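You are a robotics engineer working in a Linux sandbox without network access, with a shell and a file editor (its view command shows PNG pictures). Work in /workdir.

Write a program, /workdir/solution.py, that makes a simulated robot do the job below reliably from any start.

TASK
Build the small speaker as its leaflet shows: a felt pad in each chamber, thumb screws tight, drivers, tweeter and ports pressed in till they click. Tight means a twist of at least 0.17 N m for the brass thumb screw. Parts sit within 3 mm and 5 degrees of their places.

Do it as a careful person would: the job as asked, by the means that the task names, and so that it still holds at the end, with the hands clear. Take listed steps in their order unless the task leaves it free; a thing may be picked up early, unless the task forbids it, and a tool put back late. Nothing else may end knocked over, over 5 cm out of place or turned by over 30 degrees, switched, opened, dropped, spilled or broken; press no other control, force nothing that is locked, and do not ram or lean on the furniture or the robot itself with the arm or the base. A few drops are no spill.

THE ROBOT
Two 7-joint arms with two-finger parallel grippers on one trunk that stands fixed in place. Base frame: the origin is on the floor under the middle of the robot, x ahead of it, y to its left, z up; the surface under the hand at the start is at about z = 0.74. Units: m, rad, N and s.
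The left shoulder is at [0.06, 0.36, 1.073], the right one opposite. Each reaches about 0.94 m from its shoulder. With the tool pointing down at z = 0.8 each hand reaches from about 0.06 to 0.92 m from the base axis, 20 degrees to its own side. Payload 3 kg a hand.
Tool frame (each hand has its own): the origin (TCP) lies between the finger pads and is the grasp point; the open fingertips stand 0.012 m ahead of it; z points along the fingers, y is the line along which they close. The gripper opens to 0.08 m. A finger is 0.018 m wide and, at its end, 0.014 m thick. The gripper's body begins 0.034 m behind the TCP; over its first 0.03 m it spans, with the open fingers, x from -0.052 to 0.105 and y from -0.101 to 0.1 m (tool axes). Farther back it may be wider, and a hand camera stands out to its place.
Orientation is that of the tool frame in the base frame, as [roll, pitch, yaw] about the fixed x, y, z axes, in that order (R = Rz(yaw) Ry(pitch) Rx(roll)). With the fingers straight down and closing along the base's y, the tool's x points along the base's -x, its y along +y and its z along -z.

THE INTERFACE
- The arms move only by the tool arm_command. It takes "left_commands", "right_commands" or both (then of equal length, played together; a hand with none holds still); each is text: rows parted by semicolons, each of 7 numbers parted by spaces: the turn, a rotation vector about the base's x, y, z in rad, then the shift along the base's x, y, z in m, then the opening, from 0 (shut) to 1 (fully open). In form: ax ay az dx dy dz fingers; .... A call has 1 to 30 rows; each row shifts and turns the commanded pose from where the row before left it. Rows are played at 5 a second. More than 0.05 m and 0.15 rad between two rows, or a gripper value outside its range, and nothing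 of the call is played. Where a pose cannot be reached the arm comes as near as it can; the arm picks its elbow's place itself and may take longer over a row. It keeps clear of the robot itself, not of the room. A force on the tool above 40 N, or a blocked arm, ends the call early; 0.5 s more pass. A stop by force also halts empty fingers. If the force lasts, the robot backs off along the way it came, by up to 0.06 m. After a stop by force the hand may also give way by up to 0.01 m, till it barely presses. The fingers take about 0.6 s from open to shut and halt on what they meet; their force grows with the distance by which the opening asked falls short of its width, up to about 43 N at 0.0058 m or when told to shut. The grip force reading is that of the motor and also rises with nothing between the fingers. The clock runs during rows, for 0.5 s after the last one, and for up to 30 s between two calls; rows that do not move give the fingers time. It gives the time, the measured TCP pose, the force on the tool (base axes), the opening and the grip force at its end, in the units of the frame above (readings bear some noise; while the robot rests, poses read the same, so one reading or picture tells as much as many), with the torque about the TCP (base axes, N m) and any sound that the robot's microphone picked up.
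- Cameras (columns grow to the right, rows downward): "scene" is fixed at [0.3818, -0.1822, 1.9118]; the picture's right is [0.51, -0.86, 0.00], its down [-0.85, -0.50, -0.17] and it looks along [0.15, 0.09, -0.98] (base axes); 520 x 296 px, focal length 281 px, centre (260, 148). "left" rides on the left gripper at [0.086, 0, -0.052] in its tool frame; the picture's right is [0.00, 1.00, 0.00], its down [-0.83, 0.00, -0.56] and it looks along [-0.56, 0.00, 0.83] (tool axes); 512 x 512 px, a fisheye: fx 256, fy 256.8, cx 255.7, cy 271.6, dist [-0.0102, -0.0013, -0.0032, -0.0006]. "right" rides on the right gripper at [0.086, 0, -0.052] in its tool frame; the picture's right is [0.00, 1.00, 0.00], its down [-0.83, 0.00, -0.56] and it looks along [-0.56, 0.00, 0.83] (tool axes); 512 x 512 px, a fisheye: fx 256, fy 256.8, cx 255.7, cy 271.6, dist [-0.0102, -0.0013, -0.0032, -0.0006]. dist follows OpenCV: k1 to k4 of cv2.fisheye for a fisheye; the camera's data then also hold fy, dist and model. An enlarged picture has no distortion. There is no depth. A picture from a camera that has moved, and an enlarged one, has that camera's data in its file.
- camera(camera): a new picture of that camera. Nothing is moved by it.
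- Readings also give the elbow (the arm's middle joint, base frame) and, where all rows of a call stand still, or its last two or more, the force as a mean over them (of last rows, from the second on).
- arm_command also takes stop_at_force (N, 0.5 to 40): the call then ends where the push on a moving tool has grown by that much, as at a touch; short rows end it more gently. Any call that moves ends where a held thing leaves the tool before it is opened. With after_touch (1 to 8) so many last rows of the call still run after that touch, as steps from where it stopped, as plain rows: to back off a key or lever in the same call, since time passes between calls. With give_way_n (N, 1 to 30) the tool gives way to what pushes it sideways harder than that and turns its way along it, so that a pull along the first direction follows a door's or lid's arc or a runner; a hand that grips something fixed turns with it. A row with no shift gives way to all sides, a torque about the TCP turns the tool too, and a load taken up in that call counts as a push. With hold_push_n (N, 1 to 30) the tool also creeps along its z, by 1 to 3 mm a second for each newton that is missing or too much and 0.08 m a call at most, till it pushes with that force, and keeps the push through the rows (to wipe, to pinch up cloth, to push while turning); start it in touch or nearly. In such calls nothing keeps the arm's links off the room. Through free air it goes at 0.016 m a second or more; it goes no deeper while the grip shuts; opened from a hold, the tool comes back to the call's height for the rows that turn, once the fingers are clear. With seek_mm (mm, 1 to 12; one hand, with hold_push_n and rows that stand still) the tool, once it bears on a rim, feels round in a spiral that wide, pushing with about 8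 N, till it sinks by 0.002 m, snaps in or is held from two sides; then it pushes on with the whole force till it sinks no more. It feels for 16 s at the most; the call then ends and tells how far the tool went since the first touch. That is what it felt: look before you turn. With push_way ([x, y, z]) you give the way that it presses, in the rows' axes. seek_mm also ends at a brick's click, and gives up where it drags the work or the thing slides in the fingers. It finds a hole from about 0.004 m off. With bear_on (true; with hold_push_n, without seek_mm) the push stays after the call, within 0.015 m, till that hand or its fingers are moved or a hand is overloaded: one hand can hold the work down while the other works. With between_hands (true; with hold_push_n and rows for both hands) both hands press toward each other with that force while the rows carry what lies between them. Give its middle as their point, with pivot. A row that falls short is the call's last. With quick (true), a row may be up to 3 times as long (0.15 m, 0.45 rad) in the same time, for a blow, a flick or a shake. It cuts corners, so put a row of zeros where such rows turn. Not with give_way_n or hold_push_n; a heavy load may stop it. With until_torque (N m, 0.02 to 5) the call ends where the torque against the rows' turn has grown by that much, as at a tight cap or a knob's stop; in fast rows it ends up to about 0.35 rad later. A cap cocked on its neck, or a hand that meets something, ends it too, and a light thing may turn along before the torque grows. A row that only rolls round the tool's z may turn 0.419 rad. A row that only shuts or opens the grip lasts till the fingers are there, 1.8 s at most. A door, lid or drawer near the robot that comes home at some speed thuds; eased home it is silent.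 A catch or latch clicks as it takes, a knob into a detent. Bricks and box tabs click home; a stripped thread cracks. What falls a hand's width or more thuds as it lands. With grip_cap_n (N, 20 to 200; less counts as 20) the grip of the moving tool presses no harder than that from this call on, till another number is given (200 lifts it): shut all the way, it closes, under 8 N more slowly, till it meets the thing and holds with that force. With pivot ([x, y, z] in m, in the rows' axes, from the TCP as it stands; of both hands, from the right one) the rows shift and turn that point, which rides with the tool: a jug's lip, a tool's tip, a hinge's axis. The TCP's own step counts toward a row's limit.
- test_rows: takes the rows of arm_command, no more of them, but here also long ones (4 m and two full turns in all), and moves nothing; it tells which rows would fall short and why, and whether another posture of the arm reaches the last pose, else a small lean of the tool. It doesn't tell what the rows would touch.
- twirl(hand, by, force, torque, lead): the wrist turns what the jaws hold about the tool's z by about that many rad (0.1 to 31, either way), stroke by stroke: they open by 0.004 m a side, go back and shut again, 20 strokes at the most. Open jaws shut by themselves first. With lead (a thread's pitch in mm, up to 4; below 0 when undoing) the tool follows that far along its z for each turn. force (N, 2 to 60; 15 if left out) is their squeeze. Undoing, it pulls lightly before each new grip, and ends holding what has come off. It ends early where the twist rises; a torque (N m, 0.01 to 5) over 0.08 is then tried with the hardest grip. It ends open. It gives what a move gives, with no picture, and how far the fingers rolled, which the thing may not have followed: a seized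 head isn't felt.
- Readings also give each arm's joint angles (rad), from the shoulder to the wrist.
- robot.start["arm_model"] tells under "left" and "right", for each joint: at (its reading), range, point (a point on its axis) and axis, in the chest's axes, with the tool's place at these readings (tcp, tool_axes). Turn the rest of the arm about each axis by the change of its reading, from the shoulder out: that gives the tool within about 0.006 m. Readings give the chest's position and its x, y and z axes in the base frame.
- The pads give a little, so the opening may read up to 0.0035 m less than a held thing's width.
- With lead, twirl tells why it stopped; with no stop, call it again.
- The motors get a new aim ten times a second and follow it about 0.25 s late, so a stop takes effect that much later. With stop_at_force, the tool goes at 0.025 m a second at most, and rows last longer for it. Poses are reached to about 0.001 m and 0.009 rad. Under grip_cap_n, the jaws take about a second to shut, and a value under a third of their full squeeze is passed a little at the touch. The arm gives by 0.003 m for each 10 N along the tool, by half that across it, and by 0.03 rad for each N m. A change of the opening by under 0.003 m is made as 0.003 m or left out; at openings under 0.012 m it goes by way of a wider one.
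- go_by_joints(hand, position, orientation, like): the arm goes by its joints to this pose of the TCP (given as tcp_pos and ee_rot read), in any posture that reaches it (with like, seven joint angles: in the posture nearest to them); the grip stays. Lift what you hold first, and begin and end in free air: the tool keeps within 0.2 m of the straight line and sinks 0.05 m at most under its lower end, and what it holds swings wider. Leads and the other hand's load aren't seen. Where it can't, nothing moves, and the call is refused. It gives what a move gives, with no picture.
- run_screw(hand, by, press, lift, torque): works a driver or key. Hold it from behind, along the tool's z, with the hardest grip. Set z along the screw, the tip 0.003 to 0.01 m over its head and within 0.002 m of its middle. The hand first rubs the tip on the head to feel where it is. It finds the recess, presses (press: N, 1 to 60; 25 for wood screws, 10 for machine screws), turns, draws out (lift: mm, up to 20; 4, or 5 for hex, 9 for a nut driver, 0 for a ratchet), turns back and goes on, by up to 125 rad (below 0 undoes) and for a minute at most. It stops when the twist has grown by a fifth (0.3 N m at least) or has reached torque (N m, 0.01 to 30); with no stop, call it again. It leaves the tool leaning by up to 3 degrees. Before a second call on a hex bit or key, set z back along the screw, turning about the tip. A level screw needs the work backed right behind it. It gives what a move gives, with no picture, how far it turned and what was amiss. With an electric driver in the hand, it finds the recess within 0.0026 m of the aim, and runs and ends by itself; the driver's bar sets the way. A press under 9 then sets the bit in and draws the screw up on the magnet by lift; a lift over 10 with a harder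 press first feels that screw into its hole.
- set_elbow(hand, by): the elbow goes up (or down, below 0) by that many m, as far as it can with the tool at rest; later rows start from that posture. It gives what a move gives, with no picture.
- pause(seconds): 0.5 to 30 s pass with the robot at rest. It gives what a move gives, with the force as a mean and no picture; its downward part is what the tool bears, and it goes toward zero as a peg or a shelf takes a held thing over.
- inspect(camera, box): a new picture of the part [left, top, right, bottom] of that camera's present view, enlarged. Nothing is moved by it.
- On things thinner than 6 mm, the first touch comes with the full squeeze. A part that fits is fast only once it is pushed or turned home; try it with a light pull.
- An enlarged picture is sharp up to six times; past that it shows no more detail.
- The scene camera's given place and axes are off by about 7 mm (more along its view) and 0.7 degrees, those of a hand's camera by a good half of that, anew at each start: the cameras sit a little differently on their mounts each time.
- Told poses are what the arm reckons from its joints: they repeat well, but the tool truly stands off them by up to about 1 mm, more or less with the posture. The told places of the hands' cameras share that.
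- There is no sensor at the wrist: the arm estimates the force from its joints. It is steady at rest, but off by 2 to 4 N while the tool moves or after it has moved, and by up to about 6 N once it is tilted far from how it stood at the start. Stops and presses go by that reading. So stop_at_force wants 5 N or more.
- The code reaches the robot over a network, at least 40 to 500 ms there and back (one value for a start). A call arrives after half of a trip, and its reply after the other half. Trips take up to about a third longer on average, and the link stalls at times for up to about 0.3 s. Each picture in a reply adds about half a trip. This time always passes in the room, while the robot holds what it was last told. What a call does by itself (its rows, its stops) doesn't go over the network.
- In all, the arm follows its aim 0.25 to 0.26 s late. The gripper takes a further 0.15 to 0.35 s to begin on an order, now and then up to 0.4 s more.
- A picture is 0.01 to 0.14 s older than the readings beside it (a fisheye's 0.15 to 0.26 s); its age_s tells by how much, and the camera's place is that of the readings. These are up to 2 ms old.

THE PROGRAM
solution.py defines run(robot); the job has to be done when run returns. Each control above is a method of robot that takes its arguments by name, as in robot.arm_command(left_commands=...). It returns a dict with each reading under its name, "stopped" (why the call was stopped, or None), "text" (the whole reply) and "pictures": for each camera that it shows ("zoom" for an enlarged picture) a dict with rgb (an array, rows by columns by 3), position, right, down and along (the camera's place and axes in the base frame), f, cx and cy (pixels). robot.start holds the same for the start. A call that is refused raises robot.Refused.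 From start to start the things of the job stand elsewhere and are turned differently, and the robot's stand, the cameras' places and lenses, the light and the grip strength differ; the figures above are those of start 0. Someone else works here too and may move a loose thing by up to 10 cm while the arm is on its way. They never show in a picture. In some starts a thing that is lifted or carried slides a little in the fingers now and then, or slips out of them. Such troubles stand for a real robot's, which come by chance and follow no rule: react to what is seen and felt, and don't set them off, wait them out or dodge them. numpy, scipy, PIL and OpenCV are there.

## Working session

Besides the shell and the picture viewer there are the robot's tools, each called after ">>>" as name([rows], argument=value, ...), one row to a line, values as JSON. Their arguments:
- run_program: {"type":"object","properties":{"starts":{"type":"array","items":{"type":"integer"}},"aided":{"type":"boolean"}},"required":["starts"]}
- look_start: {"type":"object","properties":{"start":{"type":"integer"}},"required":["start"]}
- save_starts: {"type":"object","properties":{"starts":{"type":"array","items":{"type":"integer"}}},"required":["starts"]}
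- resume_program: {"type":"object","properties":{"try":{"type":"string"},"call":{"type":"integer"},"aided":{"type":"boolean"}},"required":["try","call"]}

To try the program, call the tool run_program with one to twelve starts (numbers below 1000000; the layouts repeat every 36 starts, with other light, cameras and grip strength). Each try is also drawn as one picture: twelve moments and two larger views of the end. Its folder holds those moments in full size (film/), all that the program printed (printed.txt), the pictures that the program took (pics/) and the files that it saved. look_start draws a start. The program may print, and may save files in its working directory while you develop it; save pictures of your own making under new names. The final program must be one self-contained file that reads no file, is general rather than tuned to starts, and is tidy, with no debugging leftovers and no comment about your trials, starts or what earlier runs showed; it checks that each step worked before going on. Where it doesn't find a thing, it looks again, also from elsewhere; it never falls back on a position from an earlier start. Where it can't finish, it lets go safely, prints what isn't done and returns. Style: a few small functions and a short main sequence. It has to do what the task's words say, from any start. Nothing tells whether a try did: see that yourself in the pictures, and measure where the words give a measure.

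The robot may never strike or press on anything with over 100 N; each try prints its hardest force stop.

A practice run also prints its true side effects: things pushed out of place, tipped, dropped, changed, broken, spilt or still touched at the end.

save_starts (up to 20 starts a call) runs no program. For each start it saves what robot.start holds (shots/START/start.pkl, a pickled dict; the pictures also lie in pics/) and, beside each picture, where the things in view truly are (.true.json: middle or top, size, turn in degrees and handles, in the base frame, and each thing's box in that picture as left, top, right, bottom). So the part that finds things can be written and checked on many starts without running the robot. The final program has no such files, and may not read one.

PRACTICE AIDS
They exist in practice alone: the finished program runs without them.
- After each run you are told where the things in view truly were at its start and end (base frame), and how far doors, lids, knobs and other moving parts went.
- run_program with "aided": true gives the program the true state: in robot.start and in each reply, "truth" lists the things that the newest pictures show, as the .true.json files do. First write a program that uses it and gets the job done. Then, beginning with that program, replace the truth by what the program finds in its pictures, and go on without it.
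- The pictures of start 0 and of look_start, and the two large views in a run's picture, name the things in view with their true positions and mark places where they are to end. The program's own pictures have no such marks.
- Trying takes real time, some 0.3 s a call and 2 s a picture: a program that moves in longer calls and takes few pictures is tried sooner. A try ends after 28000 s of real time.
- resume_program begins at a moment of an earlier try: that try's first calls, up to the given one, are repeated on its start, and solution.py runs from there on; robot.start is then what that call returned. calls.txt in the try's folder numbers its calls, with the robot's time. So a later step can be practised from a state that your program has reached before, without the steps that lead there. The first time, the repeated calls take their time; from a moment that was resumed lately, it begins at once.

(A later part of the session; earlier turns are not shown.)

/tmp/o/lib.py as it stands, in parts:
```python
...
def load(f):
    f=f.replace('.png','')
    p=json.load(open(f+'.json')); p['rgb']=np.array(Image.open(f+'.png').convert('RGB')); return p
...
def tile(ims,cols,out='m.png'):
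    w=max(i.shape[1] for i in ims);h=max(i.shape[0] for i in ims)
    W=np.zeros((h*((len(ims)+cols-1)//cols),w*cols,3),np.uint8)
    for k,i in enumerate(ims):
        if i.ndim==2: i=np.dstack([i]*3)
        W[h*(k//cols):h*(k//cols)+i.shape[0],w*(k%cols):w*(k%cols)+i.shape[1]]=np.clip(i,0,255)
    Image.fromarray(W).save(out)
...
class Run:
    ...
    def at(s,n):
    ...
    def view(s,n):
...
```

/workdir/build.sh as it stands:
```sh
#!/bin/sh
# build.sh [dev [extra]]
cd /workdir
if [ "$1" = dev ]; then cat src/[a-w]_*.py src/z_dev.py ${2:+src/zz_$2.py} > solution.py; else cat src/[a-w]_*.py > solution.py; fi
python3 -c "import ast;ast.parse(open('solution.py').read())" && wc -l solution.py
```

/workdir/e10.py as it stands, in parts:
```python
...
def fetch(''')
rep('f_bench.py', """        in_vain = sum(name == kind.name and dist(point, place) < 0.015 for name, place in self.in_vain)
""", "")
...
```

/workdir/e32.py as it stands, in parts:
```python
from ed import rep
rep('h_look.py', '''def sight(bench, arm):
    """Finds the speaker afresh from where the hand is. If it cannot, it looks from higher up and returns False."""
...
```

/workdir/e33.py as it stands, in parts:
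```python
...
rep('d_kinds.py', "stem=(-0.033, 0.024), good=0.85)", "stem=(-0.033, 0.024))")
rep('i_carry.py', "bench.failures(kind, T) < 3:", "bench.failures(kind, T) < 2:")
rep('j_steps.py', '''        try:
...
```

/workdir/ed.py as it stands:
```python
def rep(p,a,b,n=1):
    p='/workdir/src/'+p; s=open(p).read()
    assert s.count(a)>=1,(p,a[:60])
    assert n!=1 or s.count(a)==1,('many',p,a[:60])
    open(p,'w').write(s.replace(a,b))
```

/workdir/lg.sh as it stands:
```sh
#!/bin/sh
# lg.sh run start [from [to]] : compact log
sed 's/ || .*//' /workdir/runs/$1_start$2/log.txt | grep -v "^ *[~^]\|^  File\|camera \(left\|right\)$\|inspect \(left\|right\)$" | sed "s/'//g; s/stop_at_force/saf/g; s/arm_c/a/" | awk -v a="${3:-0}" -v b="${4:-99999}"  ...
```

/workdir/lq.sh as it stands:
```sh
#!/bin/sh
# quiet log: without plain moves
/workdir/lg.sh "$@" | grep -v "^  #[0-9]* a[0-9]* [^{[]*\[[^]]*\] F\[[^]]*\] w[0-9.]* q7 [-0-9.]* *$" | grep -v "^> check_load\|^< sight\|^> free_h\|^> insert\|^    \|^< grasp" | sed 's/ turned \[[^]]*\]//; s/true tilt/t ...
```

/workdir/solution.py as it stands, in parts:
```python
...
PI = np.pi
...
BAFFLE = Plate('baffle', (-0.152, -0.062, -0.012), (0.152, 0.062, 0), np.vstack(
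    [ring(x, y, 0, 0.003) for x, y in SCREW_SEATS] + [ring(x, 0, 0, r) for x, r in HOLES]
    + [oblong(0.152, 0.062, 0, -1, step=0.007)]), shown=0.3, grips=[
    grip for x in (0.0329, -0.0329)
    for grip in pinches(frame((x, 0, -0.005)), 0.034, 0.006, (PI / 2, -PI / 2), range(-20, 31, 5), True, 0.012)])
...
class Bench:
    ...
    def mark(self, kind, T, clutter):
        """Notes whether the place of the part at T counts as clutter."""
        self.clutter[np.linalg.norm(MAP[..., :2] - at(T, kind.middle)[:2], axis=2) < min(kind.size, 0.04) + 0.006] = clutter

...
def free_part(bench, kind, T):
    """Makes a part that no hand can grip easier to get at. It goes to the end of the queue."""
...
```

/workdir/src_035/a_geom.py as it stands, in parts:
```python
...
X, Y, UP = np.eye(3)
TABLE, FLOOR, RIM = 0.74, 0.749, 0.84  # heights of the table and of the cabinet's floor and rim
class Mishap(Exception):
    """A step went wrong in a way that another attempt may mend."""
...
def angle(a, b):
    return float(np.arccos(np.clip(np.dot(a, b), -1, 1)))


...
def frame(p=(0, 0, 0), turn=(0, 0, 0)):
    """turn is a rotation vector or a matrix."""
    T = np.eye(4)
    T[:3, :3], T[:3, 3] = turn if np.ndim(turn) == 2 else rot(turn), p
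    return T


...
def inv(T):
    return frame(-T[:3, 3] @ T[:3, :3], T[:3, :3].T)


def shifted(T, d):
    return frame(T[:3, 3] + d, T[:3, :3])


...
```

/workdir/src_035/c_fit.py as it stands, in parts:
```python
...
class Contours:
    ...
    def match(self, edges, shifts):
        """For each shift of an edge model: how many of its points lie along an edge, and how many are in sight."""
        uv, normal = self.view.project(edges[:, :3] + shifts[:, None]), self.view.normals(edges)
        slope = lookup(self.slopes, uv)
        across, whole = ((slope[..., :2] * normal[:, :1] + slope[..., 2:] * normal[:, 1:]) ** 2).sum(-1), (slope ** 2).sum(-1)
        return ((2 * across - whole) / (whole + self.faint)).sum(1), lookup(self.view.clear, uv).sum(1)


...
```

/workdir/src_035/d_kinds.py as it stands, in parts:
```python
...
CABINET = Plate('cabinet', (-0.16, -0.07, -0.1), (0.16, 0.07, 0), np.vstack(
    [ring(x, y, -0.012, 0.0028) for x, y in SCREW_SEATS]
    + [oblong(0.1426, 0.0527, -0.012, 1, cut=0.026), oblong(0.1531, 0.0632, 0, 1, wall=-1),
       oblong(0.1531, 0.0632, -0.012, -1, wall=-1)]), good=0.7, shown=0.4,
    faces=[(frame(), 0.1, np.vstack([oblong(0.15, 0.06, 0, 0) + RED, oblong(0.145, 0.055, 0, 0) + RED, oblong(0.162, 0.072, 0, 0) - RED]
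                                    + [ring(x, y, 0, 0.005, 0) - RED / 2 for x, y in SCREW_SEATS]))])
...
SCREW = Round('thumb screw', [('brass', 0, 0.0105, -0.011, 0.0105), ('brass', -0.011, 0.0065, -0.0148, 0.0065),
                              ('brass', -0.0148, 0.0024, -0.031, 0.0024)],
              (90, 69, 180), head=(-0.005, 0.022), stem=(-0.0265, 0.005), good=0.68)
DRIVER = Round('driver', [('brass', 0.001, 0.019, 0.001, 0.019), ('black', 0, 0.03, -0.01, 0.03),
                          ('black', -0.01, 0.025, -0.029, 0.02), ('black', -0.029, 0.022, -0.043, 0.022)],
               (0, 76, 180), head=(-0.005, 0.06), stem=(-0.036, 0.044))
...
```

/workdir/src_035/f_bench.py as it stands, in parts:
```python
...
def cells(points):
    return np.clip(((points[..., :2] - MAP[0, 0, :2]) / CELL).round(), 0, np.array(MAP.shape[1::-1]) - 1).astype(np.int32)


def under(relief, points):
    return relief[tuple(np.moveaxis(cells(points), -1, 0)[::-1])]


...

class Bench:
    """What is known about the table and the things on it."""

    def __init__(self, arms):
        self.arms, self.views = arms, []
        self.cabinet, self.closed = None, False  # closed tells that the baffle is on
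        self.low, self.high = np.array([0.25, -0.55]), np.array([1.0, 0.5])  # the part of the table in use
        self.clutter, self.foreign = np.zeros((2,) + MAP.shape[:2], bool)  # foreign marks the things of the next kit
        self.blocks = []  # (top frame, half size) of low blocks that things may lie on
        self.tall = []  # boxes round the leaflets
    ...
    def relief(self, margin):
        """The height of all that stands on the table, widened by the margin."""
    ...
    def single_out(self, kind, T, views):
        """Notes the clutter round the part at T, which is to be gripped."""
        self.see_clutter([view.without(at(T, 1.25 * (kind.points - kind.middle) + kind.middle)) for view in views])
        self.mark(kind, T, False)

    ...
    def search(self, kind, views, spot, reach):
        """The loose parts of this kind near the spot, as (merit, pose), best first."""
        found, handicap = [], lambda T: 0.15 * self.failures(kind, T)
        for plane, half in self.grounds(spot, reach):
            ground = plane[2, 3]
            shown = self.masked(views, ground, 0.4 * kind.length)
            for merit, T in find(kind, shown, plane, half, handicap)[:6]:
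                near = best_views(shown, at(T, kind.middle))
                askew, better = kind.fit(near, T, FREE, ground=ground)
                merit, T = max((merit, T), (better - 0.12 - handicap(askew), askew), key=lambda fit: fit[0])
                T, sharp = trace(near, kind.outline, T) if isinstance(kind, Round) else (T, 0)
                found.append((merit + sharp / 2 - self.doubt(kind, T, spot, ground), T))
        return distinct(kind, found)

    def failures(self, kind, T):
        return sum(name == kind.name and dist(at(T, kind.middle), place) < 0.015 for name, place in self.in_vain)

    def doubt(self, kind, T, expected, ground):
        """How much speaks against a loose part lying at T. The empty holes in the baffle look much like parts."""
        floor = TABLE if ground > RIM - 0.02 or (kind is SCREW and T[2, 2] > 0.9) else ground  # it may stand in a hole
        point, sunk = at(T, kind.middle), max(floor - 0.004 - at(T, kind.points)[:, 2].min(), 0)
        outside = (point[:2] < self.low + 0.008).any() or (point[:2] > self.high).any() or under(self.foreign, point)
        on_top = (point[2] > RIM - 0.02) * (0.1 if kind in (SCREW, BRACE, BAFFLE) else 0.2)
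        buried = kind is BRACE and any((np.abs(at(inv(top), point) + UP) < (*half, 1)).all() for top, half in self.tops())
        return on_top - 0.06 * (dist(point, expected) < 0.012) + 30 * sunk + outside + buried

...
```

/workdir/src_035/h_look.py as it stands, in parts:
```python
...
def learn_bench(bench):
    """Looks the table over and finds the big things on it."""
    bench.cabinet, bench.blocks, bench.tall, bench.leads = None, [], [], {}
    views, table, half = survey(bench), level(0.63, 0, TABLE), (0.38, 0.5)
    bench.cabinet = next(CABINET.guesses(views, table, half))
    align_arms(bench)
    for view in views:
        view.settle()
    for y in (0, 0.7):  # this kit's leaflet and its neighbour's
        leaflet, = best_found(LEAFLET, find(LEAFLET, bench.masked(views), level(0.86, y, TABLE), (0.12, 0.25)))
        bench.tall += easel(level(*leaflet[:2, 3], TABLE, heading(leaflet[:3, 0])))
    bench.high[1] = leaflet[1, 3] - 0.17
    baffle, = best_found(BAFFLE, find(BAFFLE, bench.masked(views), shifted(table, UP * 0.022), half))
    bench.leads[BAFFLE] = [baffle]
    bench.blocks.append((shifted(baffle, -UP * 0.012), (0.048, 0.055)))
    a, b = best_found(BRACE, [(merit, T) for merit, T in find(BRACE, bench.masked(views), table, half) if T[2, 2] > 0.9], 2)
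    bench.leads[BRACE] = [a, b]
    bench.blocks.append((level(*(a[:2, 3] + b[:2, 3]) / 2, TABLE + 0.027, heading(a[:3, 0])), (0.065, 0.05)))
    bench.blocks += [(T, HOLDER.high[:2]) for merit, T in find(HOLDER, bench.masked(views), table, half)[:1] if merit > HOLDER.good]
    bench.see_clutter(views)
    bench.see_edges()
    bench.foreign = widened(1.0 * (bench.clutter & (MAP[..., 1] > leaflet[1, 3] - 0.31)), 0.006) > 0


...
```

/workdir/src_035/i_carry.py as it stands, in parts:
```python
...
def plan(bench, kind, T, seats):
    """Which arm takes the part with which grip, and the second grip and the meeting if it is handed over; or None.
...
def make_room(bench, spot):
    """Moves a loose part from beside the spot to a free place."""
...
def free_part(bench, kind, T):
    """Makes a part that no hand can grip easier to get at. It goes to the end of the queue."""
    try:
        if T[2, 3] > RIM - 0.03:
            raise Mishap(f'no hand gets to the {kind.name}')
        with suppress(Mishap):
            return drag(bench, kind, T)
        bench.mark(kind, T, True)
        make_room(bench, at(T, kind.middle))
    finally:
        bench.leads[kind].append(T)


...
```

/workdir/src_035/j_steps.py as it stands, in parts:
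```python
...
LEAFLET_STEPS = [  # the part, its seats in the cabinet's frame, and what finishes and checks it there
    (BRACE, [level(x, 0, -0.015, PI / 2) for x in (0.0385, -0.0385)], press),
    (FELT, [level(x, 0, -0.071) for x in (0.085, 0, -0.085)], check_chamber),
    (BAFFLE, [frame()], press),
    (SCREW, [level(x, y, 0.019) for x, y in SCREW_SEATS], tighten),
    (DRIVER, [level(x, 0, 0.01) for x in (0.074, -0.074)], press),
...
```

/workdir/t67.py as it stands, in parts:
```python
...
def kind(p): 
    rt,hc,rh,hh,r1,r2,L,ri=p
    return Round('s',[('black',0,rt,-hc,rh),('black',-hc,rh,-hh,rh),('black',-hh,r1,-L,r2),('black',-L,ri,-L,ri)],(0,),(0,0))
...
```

View /workdir/m.png

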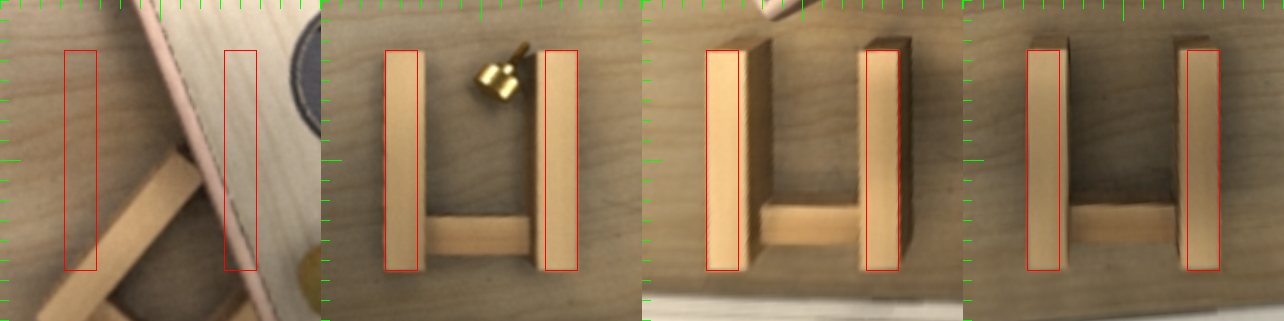

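```bash
cd /workdir && python - <<'E'
from ed import rep
rep('h_look.py',"""    bench.blocks.append((shifted(baffle, -UP * 0.012), (0.048, 0.055)))
""","""    bench.blocks += stand(baffle)
""")
rep('f_bench.py','''class Bench:
''','''def stand(baffle):
    """The blocks on which the baffle lies at first: two rails, and a low bar between their far ends."""
    rails = [(baffle @ frame((x, 0, -0.012)), (0.01, 0.055)) for x in (0.038, -0.038)]
    return rails + [(baffle @ frame((0, 0.04 * np.sign(baffle[0, 1]), -0.024)), (0.028, 0.01))]


class Bench:
''')
rep('f_bench.py',"found, handicap = [], lambda T: 0.15 * self.failures(kind, T)","found, handicap = [], lambda T: 0.15 * self.failures(kind, T) + self.outside(at(T, kind.middle))")
rep('f_bench.py','''        outside = (point[:2] < self.low + 0.008).any() or (point[:2] > self.high).any() or under(self.foreign, point)
''','')
rep('f_bench.py',"30 * sunk + outside + buried","30 * sunk + self.outside(point) + buried")
rep('f_bench.py','''    def doubt(self''','''    def outside(self, point):
        """Whether the point lies off the table or among the things of the next kit."""
        return (point[:2] < self.low + 0.008).any() or (point[:2] > self.high).any() or under(self.foreign, point)

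    def doubt(self''')
rep('i_carry.py','''        if T[2, 3] > RIM - 0.03:
            raise Mishap(f'no hand gets to the {kind.name}')
''','''        if (np.abs(at(inv(bench.cabinet), middle)[:2]) < CABINET.high[:2]).all():  # a drag would take the speaker along
            bench.in_vain.append((kind.name, middle))
            raise Mishap(f'no hand gets to the {kind.name}')
''')
rep('i_carry.py','''It goes to the end of the queue."""
''','''It goes to the end of the queue."""
    middle = at(T, kind.middle)
''')
rep('i_carry.py',"make_room(bench, at(T, kind.middle))","make_room(bench, middle)")
E
cat > t118.py <<'E'
from lib import *
R=Run(35,74); b=R.at(392); ns=pickle.load(open('ns74.pkl','rb'))
fm=lambda r:[(float(round(m,2)),T[:3,3].round(3).tolist(),int(np.degrees(angle(T[:3,2],UP)))) for m,T in r[:5]]
print(fm(b.search(DRIVER,[R.view(n) for n in ns],np.array([0.6,0,TABLE]),0.7)))
R=Run(35,77); b=R.at(501); b.in_vain=[]; b.blocks=stand(shifted(b.blocks[0][0],UP*0.012))+b.blocks[1:]; b.leads[SCREW]=[]
L=R.log; j=[k for k,l in enumerate(L) if l.startswith('> survey')][-1]
for j in [k for k,l in enumerate(L) if l.startswith('> survey')][2:5]:
    ns=[int(m[1]) for l in L[j:] if (m:=re.match(r'  #(\d+) camera',l))][:8]
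    print(ns,fm(b.search(SCREW,[R.view(n) for n in ns],np.array([0.6,0,TABLE]),0.7)))
vs=[R.view(n) for n in (516,518,521)]; r=b.search(SCREW,vs,np.array([0.689,0.06,0.75]),0.13); print(fm(r))
T=r[0][1]; b.single_out(SCREW,T,vs); w=plan(b,SCREW,T,LEAFLET_STEPS[3][1][2:3]); print(w and (w[0].side,w[1].final,w[1].width,w[1].jaws,np.degrees(angle((T@w[1].G)[:3,2],-UP)),(T@w[1].G)[:3,3],w[2] is not None))
c=cells(T[:3,3]); rel=b.relief(0)[c[1]-50:c[1]+50,c[0]-50:c[0]+50]; tile([cv2.resize((rel-TABLE)*5000,None,fx=3,fy=3,interpolation=0)],1)
E
python t118.py & for s in 70 72 74 79 84; do echo "== $s"; grep -nE 'stopped' runs/035_start$s/log.txt | grep -vE 'TOUCH|twist at the wrist' | sed 's/ || .*//' | cut -c1-330 | head -5; done; wait
```

```text
== 70
358:  #237 arm_c2 t787.0 R p[0.7685,-0.1396,0.7534] F[0.9,-0.8,2.8] w0.0214 q7 -0.382  ['stopped in row 1 (right hand): the force on the tool passed its limit at 40 N (the readings are from after the stop)']
883:  #600 arm_c2 t2305.2 L p[0.5825,0.1339,0.8606] F[0.9,-0.5,-2.8] w0.0324 q7 0.67 {'seek_mm': 4,'hold_push_n': 8,'push_way': [0,0,-1]} ['the left tool went since the first touch: [-0.0001,0.0008,-0.0224]','stopped in row 2 (left hand): it sank and bears again,or is held from two sides']
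1004:  #683 arm_c2 t2579.7 L p[0.5784,-0.1243,0.862] F[0.5,-1.7,-2.5] w0.0324 q7 0.527 {'seek_mm': 4,'hold_push_n': 8,'push_way': [0,0,-1]} ['the left tool went since the first touch: [-0.0028,-0.0023,-0.0292]','stopped in row 2 (left hand): it sank and bears again,or is held from two sides']
== 72
193:  #128 arm_c2 t367.2 L p[0.8037,0.1972,0.7576] F[-1.0,0.3,2.2] w0.0378 q7 0.208  ['stopped in row 2 (left hand): the force on the tool passed its limit at 40 N (the readings are from after the stop)']
648:  #431 arm_c14 t1753.5 R p[0.6256,0.0838,0.8523] F[-1.6,-4.5,-0.1] w0.0596 q7 -0.534 {'stop_at_force': 8} ['stopped in row 14 (right hand): the force on the tool passed its limit at 40 N (the readings are from after the stop)']
767:  #509 arm_c2 t2038.8 L p[0.6279,0.136,0.8611] F[0.2,0.7,-0.6] w0.0323 q7 0.553 {'seek_mm': 4,'hold_push_n': 8,'push_way': [0,0,-1]} ['the left tool went since the first touch: [0.0012,-0.0001,-0.0299]','stopped in row 2 (left hand): it sank and bears again,or is held from two sides']
== 74
193:  #128 arm_c2 t350.2 L p[0.7204,0.415,0.7608] F[-0.5,-0.8,6.6] w0.0373 q7 -0.335  ['stopped in row 2 (left hand): the force on the tool passed its limit at 40 N (the readings are from after the stop)']
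673:  #459 arm_c22 t1898.8 L p[0.3848,0.0785,0.8346] F[-2.1,5.8,2.9] w0.0054 q7 0.756 {'hold_push_n': 8,'push_way': [0,0,-1]} ['stopped in row 11 (left hand): the force on the tool passed its limit at 40 N (the readings are from after the stop)']
== 79
143:  #98 arm_c2 t273.9 L p[0.7404,0.3149,0.7593] F[-0.6,-0.9,5.4] w0.0376 q7 -0.321  ['stopped in row 2 (left hand): the force on the tool passed its limit at 40 N (the readings are from after the stop)']
260:  #170 arm_c2 t421.9 L p[0.4633,0.1163,0.8404] F[-0.9,-0.7,0.5] w0.0338 q7 -0.759 {'seek_mm': 4,'hold_push_n': 8,'push_way': [0,0,-1]} ['the left tool went since the first touch: [-0.0014,0.0022,-0.0001]','stopped in row 2 (left hand): the force on the tool passed its limit at 40 N (the readings are from after the stop)']
706:  #461 arm_c2 t1769.0 L p[0.564,0.1316,0.8809] F[0.2,-2.4,1.8] w0.033 q7 0.394 {'seek_mm': 4,'hold_push_n': 8,'push_way': [0,0,-1]} ['the left tool went since the first touch: [0.0056,0.0024,-0.0087]','stopped in row 2 (left hand): it sank and bears again,or is held from two sides']
724:  #472 arm_c2 t1806.2 L p[0.563,0.1335,0.8784] F[1.6,-1.9,1.2] w0.0324 q7 0.471 {'seek_mm': 4,'hold_push_n': 8,'push_way': [0,0,-1]} ['the left tool went since the first touch: [0.0067,0.0036,-0.0128]','stopped in row 2 (left hand): it sank and bears again,or is held from two sides']
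738:  #480 arm_c2 t1830.6 L p[0.5529,0.1343,0.8695] F[-0.2,-0.5,5.5] w0.0324 q7 0.845 {'seek_mm': 4,'hold_push_n': 8,'push_way': [0,0,-1]} ['the left tool went since the first touch: [0.0012,0.0036,-0.0213]','stopped in row 2 (left hand): it sank and bears again,or is held from two sides']
== 84
210:  #139 arm_c2 t363.2 L p[0.6792,0.2817,0.7586] F[-1.9,2.0,4.8] w0.0377 q7 0.532  ['stopped in row 2 (left hand): the force on the tool passed its limit at 40 N (the readings are from after the stop)']
895:  #605 arm_c2 t2275.4 L p[0.584,-0.0891,0.86] F[0.1,1.4,1.7] w0.0331 q7 0.335 {'seek_mm': 4,'hold_push_n': 8,'push_way': [0,0,-1]} ['the left tool went since the first touch: [-0.0006,-0.0007,-0.0291]','stopped in row 2 (left hand): it sank and bears again,or is held from two sides']
[(1.02, [0.417, -0.174, 0.783], 0), (1.0, [0.45, -0.327, 0.783], 0), (0.51, [0.52, 0.03, 0.816], 84), (0.44, [0.37, 0.088, 0.802], 172), (-0.01, [0.784, 0.497, 0.772], 76)]
[431, 433, 435, 437, 440, 442, 444, 446] [(0.97, [0.694, 0.065, 0.75], 90), (0.51, [0.479, -0.253, 0.793], 64), (0.43, [0.625, -0.144, 0.788], 49), (-0.02, [0.504, 0.59, 0.75], 90), (-0.05, [0.556, 0.071, 0.85], 90)]
[477, 479, 481, 483, 486, 488, 490, 492] [(1.0, [0.694, 0.065, 0.75], 90), (0.56, [0.478, -0.25, 0.795], 64), (0.43, [0.604, -0.137, 0.788], 46), (-0.02, [0.504, 0.59, 0.75], 90), (-0.06, [0.563, -0.009, 0.85], 90)]
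[523, 525, 527, 529, 532, 534, 536, 538] [(0.99, [0.694, 0.065, 0.75], 90), (0.51, [0.479, -0.251, 0.794], 64), (0.48, [0.604, -0.138, 0.787], 41), (-0.07, [0.557, 0.071, 0.85], 90), (-0.07, [0.631, 0.02, 0.854], 0)]
[(0.98, [0.695, 0.065, 0.75], 90)]
('left', False, 0, np.float64(0.032), np.float64(14.000000000000053), array([0.6916, 0.0667, 0.7553]), False)
```

View /workdir/m.png

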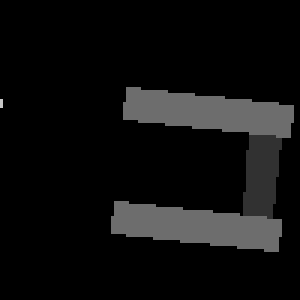

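```bash
cd /workdir; for s in 45 73 50 84; do echo "== $s"; W=175 ./lq.sh 035 $s | awk '/fetch ===== port/{f=1} f' | grep -vE 'go_by|fit hover|hold_push_n: (12|22|30)|saf: (6|15)\}|< locate|survey' | head -42 | cut -c1-175; done
```

```text
== 45
> fetch ===== port (2 to go) after call 462
< search 15s port 1.06 [ 0.548 -0.268  0.757] t83 | 0.97 [ 0.492 -0.223  0.757] t83 | 0.69 [0.769 0.334 0.757] t83 | 0.69 [0.427 0.313 0.757] t83 | 0.10 [0.663 0.562 0.792] t0
< search 1s port 1.20 [ 0.549 -0.268  0.757] t83 | 1.19 [ 0.491 -0.222  0.757] t83
< plan 1s left final False w 0.024 lean 11 cam 38 meet [ 0.42  -0.14   0.864] giver lean 38 cam 90 taker lean 38 cam -90
  fit pick port merit 0.88 moved [-0.2 -1.6  0. ] 
  #475 a10 t1829.5 L p[0.5722,-0.2475,0.7597] F[1.6,-1.4,-1.0] w0.0438 q7 -1.353 {saf: 8} 
> hand_over 
< slide 4s merit 1.06 moved [ 1.2 -2.4 -0.8] turned 0
< check_load 4s True held [-0.0311 -0.0012 -0.0037] z [-0.966  0.001 -0.259] 
  #483 a8 t1853.6 R p[0.4158,-0.1394,0.8645] F[0.4,0.2,-0.4] w0.0541 q7 -2.405 {saf: 8} 
< slide 4s merit 0.91 moved [ 0.5  0.4 -0.2] turned 1
< check_load 4s True held [-0.0001  0.      0.0019] z [ 0.021  0.004 -1.   ] 
  #499 a11 t1893.4 R p[0.6422,0.0011,0.8679] F[0.7,-0.5,0.1] w0.0323 q7 0.984 {saf: 8} 
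< lower 0s True part [0.6422 0.0011 0.866 ] target [0.6422 0.0015 0.8477]
> finished [-0.1275  0.      0.008 ]
< finished 3s True
> fetch ===== port (1 to go) after call 507
< search 1s port 1.19 [ 0.491 -0.223  0.757] t83
< plan 1s right final False w 0.024 lean 8 cam 153 meet [ 0.42  -0.1    0.888] giver lean 45 cam -90 taker lean 45 cam 90
  fit pick port merit 0.93 moved [ 1.6 -1.2  0. ] 
  #518 a10 t1932.3 R p[0.4619,-0.2073,0.7569] F[-0.3,-0.4,0.8] w0.044 q7 0.695 {saf: 8} 
> hand_over 
< slide 5s merit 0.90 moved [-1.5  1.2  1.4] turned 4
< check_load 5s True held [-0.0343  0.0008  0.0048] z [-0.997  0.005  0.071] 
  #527 a8 t1960.4 L p[0.4162,-0.0965,0.8895] F[0.4,0.6,1.1] w0.0537 q7 -2.386 {saf: 8} 
< slide 3s merit 0.90 moved [0.3 1.6 0.8] turned 2
< check_load 3s True held [-0.0002  0.0012  0.0038] z [-0.045  0.01  -0.999] 
  #539 a14 t1988.5 L p[0.4336,0.1518,0.8949] F[1.7,-0.5,-0.7] w0.033 q7 1.538 {saf: 8} [stopped in row 3 (left hand): TOUCH]
  #540 a8 t1990.7 L p[0.4339,0.1513,0.8947] F[-0.2,0.5,6.4] w0.033 q7 1.55 {hold_push_n: 8,push_way: [0,0,-1]} 
  #541 a2 t1999.5 L p[0.4381,0.1537,0.8887] F[1.7,-0.2,-0.3] w0.033 q7 1.496 {seek_mm: 4,hold_push_n: 8,push_way: [0,0,-1]} [the left tool went since the first touch: [0.0041,
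  #542 a11 t2000.7 L p[0.4382,0.154,0.8886] F[1.3,0.6,0.9] w0.033 q7 1.496 {saf: 8} [stopped in row 3 (left hand): TOUCH]
< lower 0s False part [0.4392 0.1543 0.8847] target [0.4356 0.1514 0.8475]
< slide 3s merit 0.79 moved [-1.   1.6 -2.2] turned 7
< check_load 4s True held [-0.0012  0.0028  0.0017] z [-0.165  0.01  -0.986] 
< slide 3s merit 0.93 moved [-0.9 -0.4  0.8] turned 1
< check_load 3s True held [-0.0021  0.0024  0.0025] z [-0.148  0.01  -0.989] 
  #550 a14 t2015.6 L p[0.4337,0.1482,0.893] F[1.3,-0.6,0.1] w0.033 q7 1.475 {saf: 8} [stopped in row 4 (left hand): TOUCH]
  #551 a8 t2017.8 L p[0.4344,0.1484,0.8928] F[1.6,3.2,9.1] w0.033 q7 1.482 {hold_push_n: 8,push_way: [0,0,-1]} 
  #552 a2 t2034.6 L p[0.4399,0.1474,0.8878] F[-5.8,10.4,7.5] w0.0328 q7 1.48 {seek_mm: 4,hold_push_n: 8,push_way: [0,0,-1]} [the left tool went since the first touch: [0.0055,
  #553 a10 t2035.9 L p[0.4417,0.1449,0.8869] F[1.3,1.6,-1.1] w0.033 q7 1.487 {saf: 8} [stopped in row 3 (left hand): TOUCH]
< lower 0s False part [0.4437 0.1478 0.8847] target [0.4358 0.152  0.8474]
< slide 3s merit 0.34 moved [  4.   -3.2 -10.3] turned 4
== 73
> fetch ===== port (2 to go) after call 444
< search 15s port 1.10 [ 0.527 -0.321  0.757] t83 | 1.06 [ 0.851 -0.417  0.757] t83 | 0.72 [0.762 0.281 0.757] t83 | 0.08 [0.717 0.563 0.792] t0 | -0.18 [0.448 0.071 0.854] t0
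< search 1s port 1.21 [ 0.527 -0.321  0.757] t83
< plan 2s right final False w 0.024 lean 17 cam 47 meet [ 0.58  -0.1    0.874] giver lean 45 cam -90 taker lean 45 cam 51
  fit pick port merit 0.92 moved [-1.5 -2.2  0. ] 
  #456 a10 t1929.8 R p[0.5498,-0.2964,0.7619] F[-0.8,0.6,1.7] w0.0331 q7 -2.84 {saf: 8} 
> hand_over 
< slide 4s merit 0.88 moved [-2.2  2.6 -1.8] turned 0
< check_load 5s True held [-0.0351  0.      0.0065] z [-1.    -0.003  0.006] 
  #466 a8 t1963.4 L p[0.5766,-0.095,0.8785] F[-0.8,-0.2,0.0] w0.0538 q7 -2.552 {saf: 8} 
< slide 4s merit 0.89 moved [-1.6  2.2  2.2] turned 1
< check_load 4s True held [-0.0014  0.0024  0.0049] z [ 0.014  0.001 -1.   ] 
  #477 a12 t1993.2 L p[0.6678,0.1487,0.8929] F[-1.5,-2.7,-0.5] w0.0331 q7 0.232 {saf: 8} [stopped in row 5 (left hand): TOUCH]
  #478 a8 t1995.5 L p[0.6686,0.1488,0.8927] F[-2.1,-3.0,8.3] w0.0331 q7 0.232 {hold_push_n: 8,push_way: [0,0,-1]} 
  #479 a2 t2011.1 L p[0.6707,0.148,0.8803] F[-2.3,-1.5,0.0] w0.0331 q7 0.246 {seek_mm: 4,hold_push_n: 8,push_way: [0,0,-1]} [the left tool went since the first touch: [0.0022,
< slide 2s merit 0.85 moved [-2.8 -0.4 -1.1] turned 4
< check_load 2s True held [-0.0042  0.002   0.0038] z [-0.055  0.001 -0.998] 
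< lower 2s False part [0.6743 0.1496 0.8765] target [0.6684 0.1493 0.8478]
< slide 3s merit 0.91 moved [ 1.2 -0.4 -0.5] turned 0
< check_load 4s True held [-0.003   0.0016  0.0033] z [-0.055  0.001 -0.998] 
  #485 a12 t2025.8 L p[0.6666,0.1484,0.8938] F[-2.2,-1.7,-0.5] w0.0331 q7 0.269 {saf: 8} [stopped in row 5 (left hand): TOUCH]
  #486 a8 t2028.2 L p[0.6669,0.1483,0.8937] F[-2.6,-0.8,7.3] w0.0331 q7 0.272 {hold_push_n: 8,push_way: [0,0,-1]} 
  #487 a2 t2045.1 L p[0.6653,0.1443,0.8886] F[1.5,-4.0,7.0] w0.0334 q7 0.274 {seek_mm: 4,hold_push_n: 8,push_way: [0,0,-1]} [the left tool went since the first touch: [-0.0018
  #488 a8 t2046.5 L p[0.6656,0.1453,0.8884] F[-0.5,-3.1,0.5] w0.0334 q7 0.276 {saf: 8} [stopped in row 3 (left hand): TOUCH]
< lower 0s False part [0.6684 0.1462 0.8852] target [0.6685 0.1491 0.848 ]
< slide 2s merit 0.84 moved [ 1.2  1.2 -4.1] turned 5
< check_load 2s True held [-0.0018  0.0028 -0.0008] z [ 0.03   0.001 -1.   ] 
  #493 a10 t2056.5 L p[0.6649,0.1442,0.8911] F[-0.9,-2.6,-0.3] w0.0331 q7 0.279 {saf: 8} [stopped in row 4 (left hand): TOUCH]
  #494 a8 t2058.8 L p[0.666,0.1447,0.8907] F[-1.1,-1.4,6.9] w0.0331 q7 0.279 {hold_push_n: 8,push_way: [0,0,-1]} 
  #495 a2 t2075.8 L p[0.6631,0.1398,0.8893] F[2.3,-4.9,5.8] w0.0334 q7 0.298 {seek_mm: 4,hold_push_n: 8,push_way: [0,0,-1]} [the left tool went since the first touch: [-0.0029
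  #496 a9 t2077.2 L p[0.6627,0.1404,0.8893] F[-1.8,-3.9,1.2] w0.0331 q7 0.305 {saf: 8} [stopped in row 3 (left hand): TOUCH]
< lower 0s False part [0.6638 0.1421 0.89  ] target [0.6674 0.1451 0.848 ]
< slide 3s merit 0.48 moved [-12.1   0.4   3.1] turned 2
< check_load 3s False held [-0.0018  0.0028 -0.0008] z [ 0.03   0.001 -1.   ] 
< slide 3s merit 0.46 moved [-0.9 -0.  -4. ] turned 5
< check_load 3s False held [-0.0018  0.0028 -0.0008] z [ 0.03   0.001 -1.   ] 
< slide 3s merit 0.47 moved [-2.9  0.4 -2.4] turned 4
< check_load 3s False held [-0.0018  0.0028 -0.0008] z [ 0.03   0.001 -1.   ] 
< slide 3s merit 0.46 moved [-12.1   0.4   3.4] turned 3
< check_load 3s False held [-0.0018  0.0028 -0.0008] z [ 0.03   0.001 -1.   ] 
!! insert: the port does not go into its seat
> lay_down 
== 50
> fetch ===== port (2 to go) after call 490
< search 19s port 0.87 [ 0.533 -0.256  0.757] t83 | 0.70 [0.713 0.231 0.757] t83 | 0.67 [0.724 0.377 0.757] t83 | 0.29 [0.747 0.042 0.763] t180 | 0.00 [0.604 0.217 0.784] t83 
< search 1s port 1.13 [ 0.533 -0.256  0.757] t83
< plan 2s right final False w 0.024 lean 10 cam -144 meet [0.42  0.    0.895] giver lean 45 cam -90 taker lean 45 cam 90
  fit pick port merit 0.87 moved [0.5 1.1 0. ] 
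  #501 a10 t1982.8 R p[0.5073,-0.2758,0.7587] F[0.4,1.0,-0.6] w0.0442 q7 -1.077 {saf: 8} 
> hand_over 
< slide 5s merit 0.92 moved [-0.5 -0.1 -2.8] turned 0
< check_load 5s True held [-0.0322  0.      0.0023] z [-1.  0. -0.] 
  #508 a8 t2006.2 L p[0.422,0.0001,0.8989] F[-0.9,0.5,1.5] w0.0541 q7 -2.316 {saf: 8} 
< slide 4s merit 0.93 moved [-0.5 -1.6 -0.2] turned 1
< check_load 4s True held [ 0.0002 -0.0004  0.0017] z [ 0.025 -0.008 -1.   ] 
  #519 a14 t2034.2 L p[0.5903,0.1949,0.8927] F[0.0,0.3,0.5] w0.0323 q7 0.353 {saf: 8} [stopped in row 4 (left hand): TOUCH]
  #520 a8 t2036.5 L p[0.5909,0.1949,0.8927] F[0.6,1.3,6.1] w0.0323 q7 0.353 {hold_push_n: 8,push_way: [0,0,-1]} 
  #521 a2 t2053.4 L p[0.5917,0.1943,0.8882] F[1.2,-0.1,6.8] w0.0323 q7 0.382 {seek_mm: 4,hold_push_n: 8,push_way: [0,0,-1]} [the left tool went since the first touch: [0.0007,
  #522 a11 t2054.6 L p[0.5916,0.1945,0.8882] F[1.3,0.1,1.0] w0.0323 q7 0.382 {saf: 8} [stopped in row 3 (left hand): TOUCH]
< lower 0s False part [0.5892 0.1934 0.8865] target [0.5879 0.194  0.848 ]
< slide 2s merit 0.92 moved [-0.5  0.4 -1.5] turned 0
< check_load 2s True held [-0.0003  0.      0.0002] z [ 0.025 -0.008 -1.   ] 
  #527 a13 t2064.8 L p[0.5886,0.1953,0.8909] F[0.5,0.6,0.8] w0.0323 q7 0.372 {saf: 8} [stopped in row 4 (left hand): TOUCH]
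  #528 a8 t2067.1 L p[0.5891,0.1955,0.8908] F[-0.9,1.2,7.4] w0.0323 q7 0.372 {hold_push_n: 8,push_way: [0,0,-1]} 
  #529 a2 t2077.6 L p[0.5909,0.1966,0.8594] F[0.5,-0.3,1.7] w0.0323 q7 0.284 {seek_mm: 4,hold_push_n: 8,push_way: [0,0,-1]} [the left tool went since the first touch: [0.0016,
< slide 2s merit 0.90 moved [-0.2 -0.  -0.5] turned 2
< check_load 2s True held [-0.0005 -0.     -0.0002] z [-0.008 -0.008 -1.   ] 
< lower 2s True part [0.589  0.1961 0.8596] target [0.5879 0.1943 0.8478]
> finished [0.1275 0.     0.008 ]
< finished 3s True
> fetch ===== port (1 to go) after call 538
< search 1s port 0.14 [0.653 0.108 0.757] t83 | 0.09 [0.655 0.18  0.757] t83 | 0.01 [0.653 0.138 0.757] t83 | -0.01 [0.656 0.2   0.757] t83
< search 1s port -0.78 [0.613 0.486 0.74 ] t180 | -1.70 [0.609 0.465 0.723] t86 | -1.72 [0.689 0.498 0.709] t173
< find_speaker 7s True [0.5839 0.0662 0.8402] yaw 87.7 tilt 0
< search 13s port 0.78 [ 0.578 -0.061  0.838] t0 | 0.36 [ 0.576 -0.022  0.835] t83 | -0.08 [0.612 0.561 0.74 ] t180 | -0.14 [0.563 0.067 0.84 ] t180 | -0.16 [0.513 0.068 0.858
< find_speaker 6s True [0.5835 0.0669 0.8403] yaw 87.9 tilt 0
< search 2s port 0.79 [ 0.578 -0.06   0.838] t0 | 0.25 [ 0.578 -0.023  0.831] t106 | 0.17 [0.53  0.073 0.858] t83 | 0.12 [0.529 0.08  0.854] t0
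< plan 28s NONE
!! fetch: no hand gets to the port
> fetch ===== port (1 to go) after call 575
< find_speaker 6s True [0.5836 0.0669 0.8403] yaw 87.8 tilt 0
< search 3s port 0.80 [ 0.579 -0.06   0.838] t0 | 0.25 [ 0.58  -0.022  0.828] t107 | 0.07 [0.528 0.079 0.858] t83 | -0.01 [0.516 0.13  0.858] t83 | -0.03 [0.533 0.081 0.858] t
< find_speaker 6s True [0.5837 0.0666 0.8404] yaw 87.6 tilt 0
< search 15s port 0.90 [ 0.835 -0.373  0.757] t83 | 0.78 [ 0.578 -0.06   0.838] t0 | 0.22 [ 0.576 -0.022  0.835] t82 | -0.06 [0.612 0.562 0.74 ] t180 | -0.20 [0.555 0.142 0.85
< search 4s port 1.14 [ 0.836 -0.372  0.757] t83 | -0.03 [ 0.777 -0.32   0.783] t83 | -0.19 [ 0.733 -0.223  0.783] t83 | -0.21 [ 0.744 -0.241  0.783] t83 | -1.06 [ 0.74  -0.29
== 84
> fetch ===== port (2 to go) after call 439
< search 15s port 1.00 [ 0.492 -0.386  0.757] t83 | 0.77 [0.675 0.257 0.757] t83 | 0.73 [0.392 0.245 0.757] t83 | 0.29 [ 0.746 -0.002  0.762] t180 | 0.01 [0.613 0.561 0.74 ] t
< search 1s port 1.19 [ 0.492 -0.385  0.757] t83
< plan 1s right final False w 0.024 lean 8 cam -146 meet [0.42  0.1   0.877] giver lean 45 cam -90 taker lean 45 cam 69
  fit pick port merit 0.87 moved [0.8 0.3 0. ] 
  #450 a10 t1787.1 R p[0.4648,-0.4039,0.7573] F[0.9,1.9,-0.3] w0.0442 q7 -0.997 {saf: 8} 
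> hand_over 
< slide 4s merit 0.93 moved [-1.6  0.4 -2.4] turned 1
< check_load 4s True held [-0.0345  0.0004  0.0012] z [-1.     0.004 -0.024] 
  #459 a8 t1814.7 L p[0.4206,0.1017,0.879] F[-0.4,1.6,1.1] w0.0538 q7 -2.716 {saf: 8} 
< slide 3s merit 0.88 moved [-0.9 -2.9  0.1] turned 1
< check_load 3s True held [-0.0019 -0.002   0.0016] z [ 0.016 -0.005 -1.   ] 
  #471 a14 t1844.3 L p[0.5803,0.1673,0.8923] F[0.4,1.2,0.6] w0.0327 q7 0.524 {saf: 8} [stopped in row 4 (left hand): TOUCH]
  #472 a8 t1846.5 L p[0.5814,0.1675,0.8919] F[0.6,2.2,7.6] w0.0327 q7 0.524 {hold_push_n: 8,push_way: [0,0,-1]} 
  #473 a2 t1863.4 L p[0.5823,0.1715,0.8892] F[1.2,-6.7,8.1] w0.0324 q7 0.506 {seek_mm: 4,hold_push_n: 8,push_way: [0,0,-1]} [the left tool went since the first touch: [0.001,0
  #474 a11 t1864.7 L p[0.5822,0.1715,0.8892] F[-0.8,1.1,1.8] w0.0322 q7 0.508 {saf: 8} [stopped in row 3 (left hand): TOUCH]
< lower 0s False part [0.5835 0.1705 0.8876] target [0.5819 0.1657 0.8475]
< slide 3s merit 0.88 moved [-0.1  0.4 -1.4] turned 4
< check_load 3s True held [-0.0019 -0.0016  0.0002] z [-0.053 -0.005 -0.999] 
  #479 a13 t1876.5 L p[0.5802,0.1673,0.8617] F[-1.1,3.0,1.7] w0.0322 q7 0.574 {saf: 8} [stopped in row 13 (left hand): TOUCH]
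< lower 0s True part [0.5815 0.1667 0.8616] target [0.5815 0.1666 0.8476]
> finished [0.1275 0.     0.008 ]
< finished 2s True
> fetch ===== port (1 to go) after call 487
< search 1s port 0.31 [0.647 0.111 0.757] t83 | 0.14 [0.611 0.157 0.757] t83
< search 0s port -0.15 [ 0.571 -0.057  0.853] t0 | -0.20 [ 0.579 -0.051  0.857] t83 | -0.32 [ 0.584 -0.025  0.839] t180
< find_speaker 9s True [0.5815 0.0389 0.8397] yaw 90.4 tilt 0
< search 18s port 0.51 [ 0.578 -0.09   0.794] t174 | 0.02 [0.54  0.056 0.84 ] t180 | -0.05 [0.613 0.561 0.74 ] t180 | -0.10 [ 0.205 -0.481  0.769] t83 | -0.20 [ 0.231 -0.602  
< find_speaker 7s True [0.5821 0.0403 0.84  ] yaw 89.9 tilt 0
< search 4s port 0.86 [ 0.582 -0.087  0.838] t0 | 0.30 [0.527 0.048 0.858] t83 | 0.28 [ 0.581 -0.047  0.841] t89 | 0.14 [ 0.59  -0.087  0.827] t119 | 0.05 [0.529 0.107 0.854] 
< plan 16s NONE
!! fetch: no hand gets to the port
> fetch ===== port (1 to go) after call 524
< find_speaker 7s True [0.582  0.0406 0.84  ] yaw 89.9 tilt 0
< search 6s port 0.89 [ 0.582 -0.087  0.841] t1 | 0.24 [ 0.581 -0.049  0.845] t88 | 0.17 [0.527 0.062 0.857] t83 | 0.09 [0.53  0.119 0.85 ] t0 | -0.01 [ 0.785 -0.142  0.783] t
< find_speaker 8s True [0.5814 0.0393 0.8404] yaw 90.3 tilt 0
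< search 22s port 0.96 [ 0.914 -0.239  0.757] t83 | 0.82 [ 0.581 -0.086  0.838] t1 | 0.17 [ 0.522 -0.009  0.858] t83 | 0.12 [0.514 0.003 0.858] t83 | -0.03 [ 0.574 -0.086  0.8
< search 2s port 1.24 [ 0.914 -0.237  0.757] t83 | 0.15 [ 0.913 -0.235  0.771] t10
< plan 4s right final False w 0 lean 53 cam 52
  fit pick port merit 0.87 moved [-0.5  0.2  0. ] 
  #559 a10 t2149.5 R p[0.9164,-0.2371,0.7615] F[2.8,2.1,-0.9] w0.0437 q7 1.429 {saf: 8} 
> lay_down 
```

```bash
cd /workdir && ./build.sh && cp -r src src_036 && wc -l solution.py && sed -n 1,45p solution.py && python -m pyflakes solution.py 2>&1 | head; grep -nE 'pickle|open\(|truth|LOG|print\(' solution.py; cat > t119.py <<'E'
from lib import *
R=Run(35,74); b=R.at(392); T=frame((0.3666,0.0824,0.8083),X*PI); b.leads[DRIVER]=[]
try: free_part(b,DRIVER,T)
except Mishap as e: print(e,b.failures(DRIVER,T),len(b.leads[DRIVER]))
for s in (45,77,84):
    R=Run(35,s); n=[int(l.split()[-1]) for l in R.log if l.startswith('> fetch ===== baffle')][0]; out=[]
    for new in (0,1):
        b=R.at(n); T=b.leads[BAFFLE].pop(0)
        if new: b.blocks=stand(T)+b.blocks[1:]
        b.mark(BAFFLE,T,False); w=plan(b,BAFFLE,T,[frame()]); out.append((w[0].side,w[1].final,(T@w[1].G)[:3,3].round(4).tolist()))
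    print(s,out)
E
python t119.py
```

```text
1800 solution.py
1800 solution.py
"""Builds the small speaker: braces, felt pads, baffle, thumb screws, drivers, tweeter and ports.

The hand cameras find everything. A part that lies the wrong way up is passed from hand to hand.
A part that slips or does not seat is looked for and fetched again.
Units are m, rad and N; a pose is a 4 x 4 matrix in the base frame.
"""
import time
from collections import namedtuple
from contextlib import suppress
from copy import copy
from functools import lru_cache
from itertools import accumulate, cycle, islice, product

import cv2
import numpy as np
from scipy.optimize import least_squares
from scipy.spatial import cKDTree
from scipy.spatial.transform import Rotation

PI = np.pi
X, Y, UP = np.eye(3)
TABLE, FLOOR, RIM = 0.74, 0.749, 0.84  # heights of the table and of the cabinet's floor and rim


class Mishap(Exception):
    """A step went wrong in a way that another attempt may mend."""


class Missing(Exception):
    """A step cannot be done."""


# ---------------------------------------------------------------- frames

def rot(v):
    return cv2.Rodrigues(np.asarray(v, float))[0]


def rotvec(R):
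    return Rotation.from_matrix(R).as_rotvec()


def unit(v):
    return v / np.maximum(np.linalg.norm(v, axis=-1, keepdims=True), 1e-12)

python3.13: No module named pyflakes
1754:            print(f'Trying again, as {why}.')
1773:        print(f'Trying again, as {why}.')
1793:        print('The speaker is built.')
1796:        print(f'Not finished, as {why}. Still to fit: {", ".join(item for item in left if item[0] != "0")}.')
no hand gets to the driver 1 1
45 [('left', True, [0.803, 0.1008, 0.7754]), ('left', True, [0.803, 0.1008, 0.7748])]
77 [('left', True, [0.7247, 0.1082, 0.7755]), ('left', True, [0.7247, 0.1082, 0.7749])]
84 [('left', True, [0.7473, 0.0308, 0.776]), ('left', True, [0.7473, 0.0308, 0.7747])]
```

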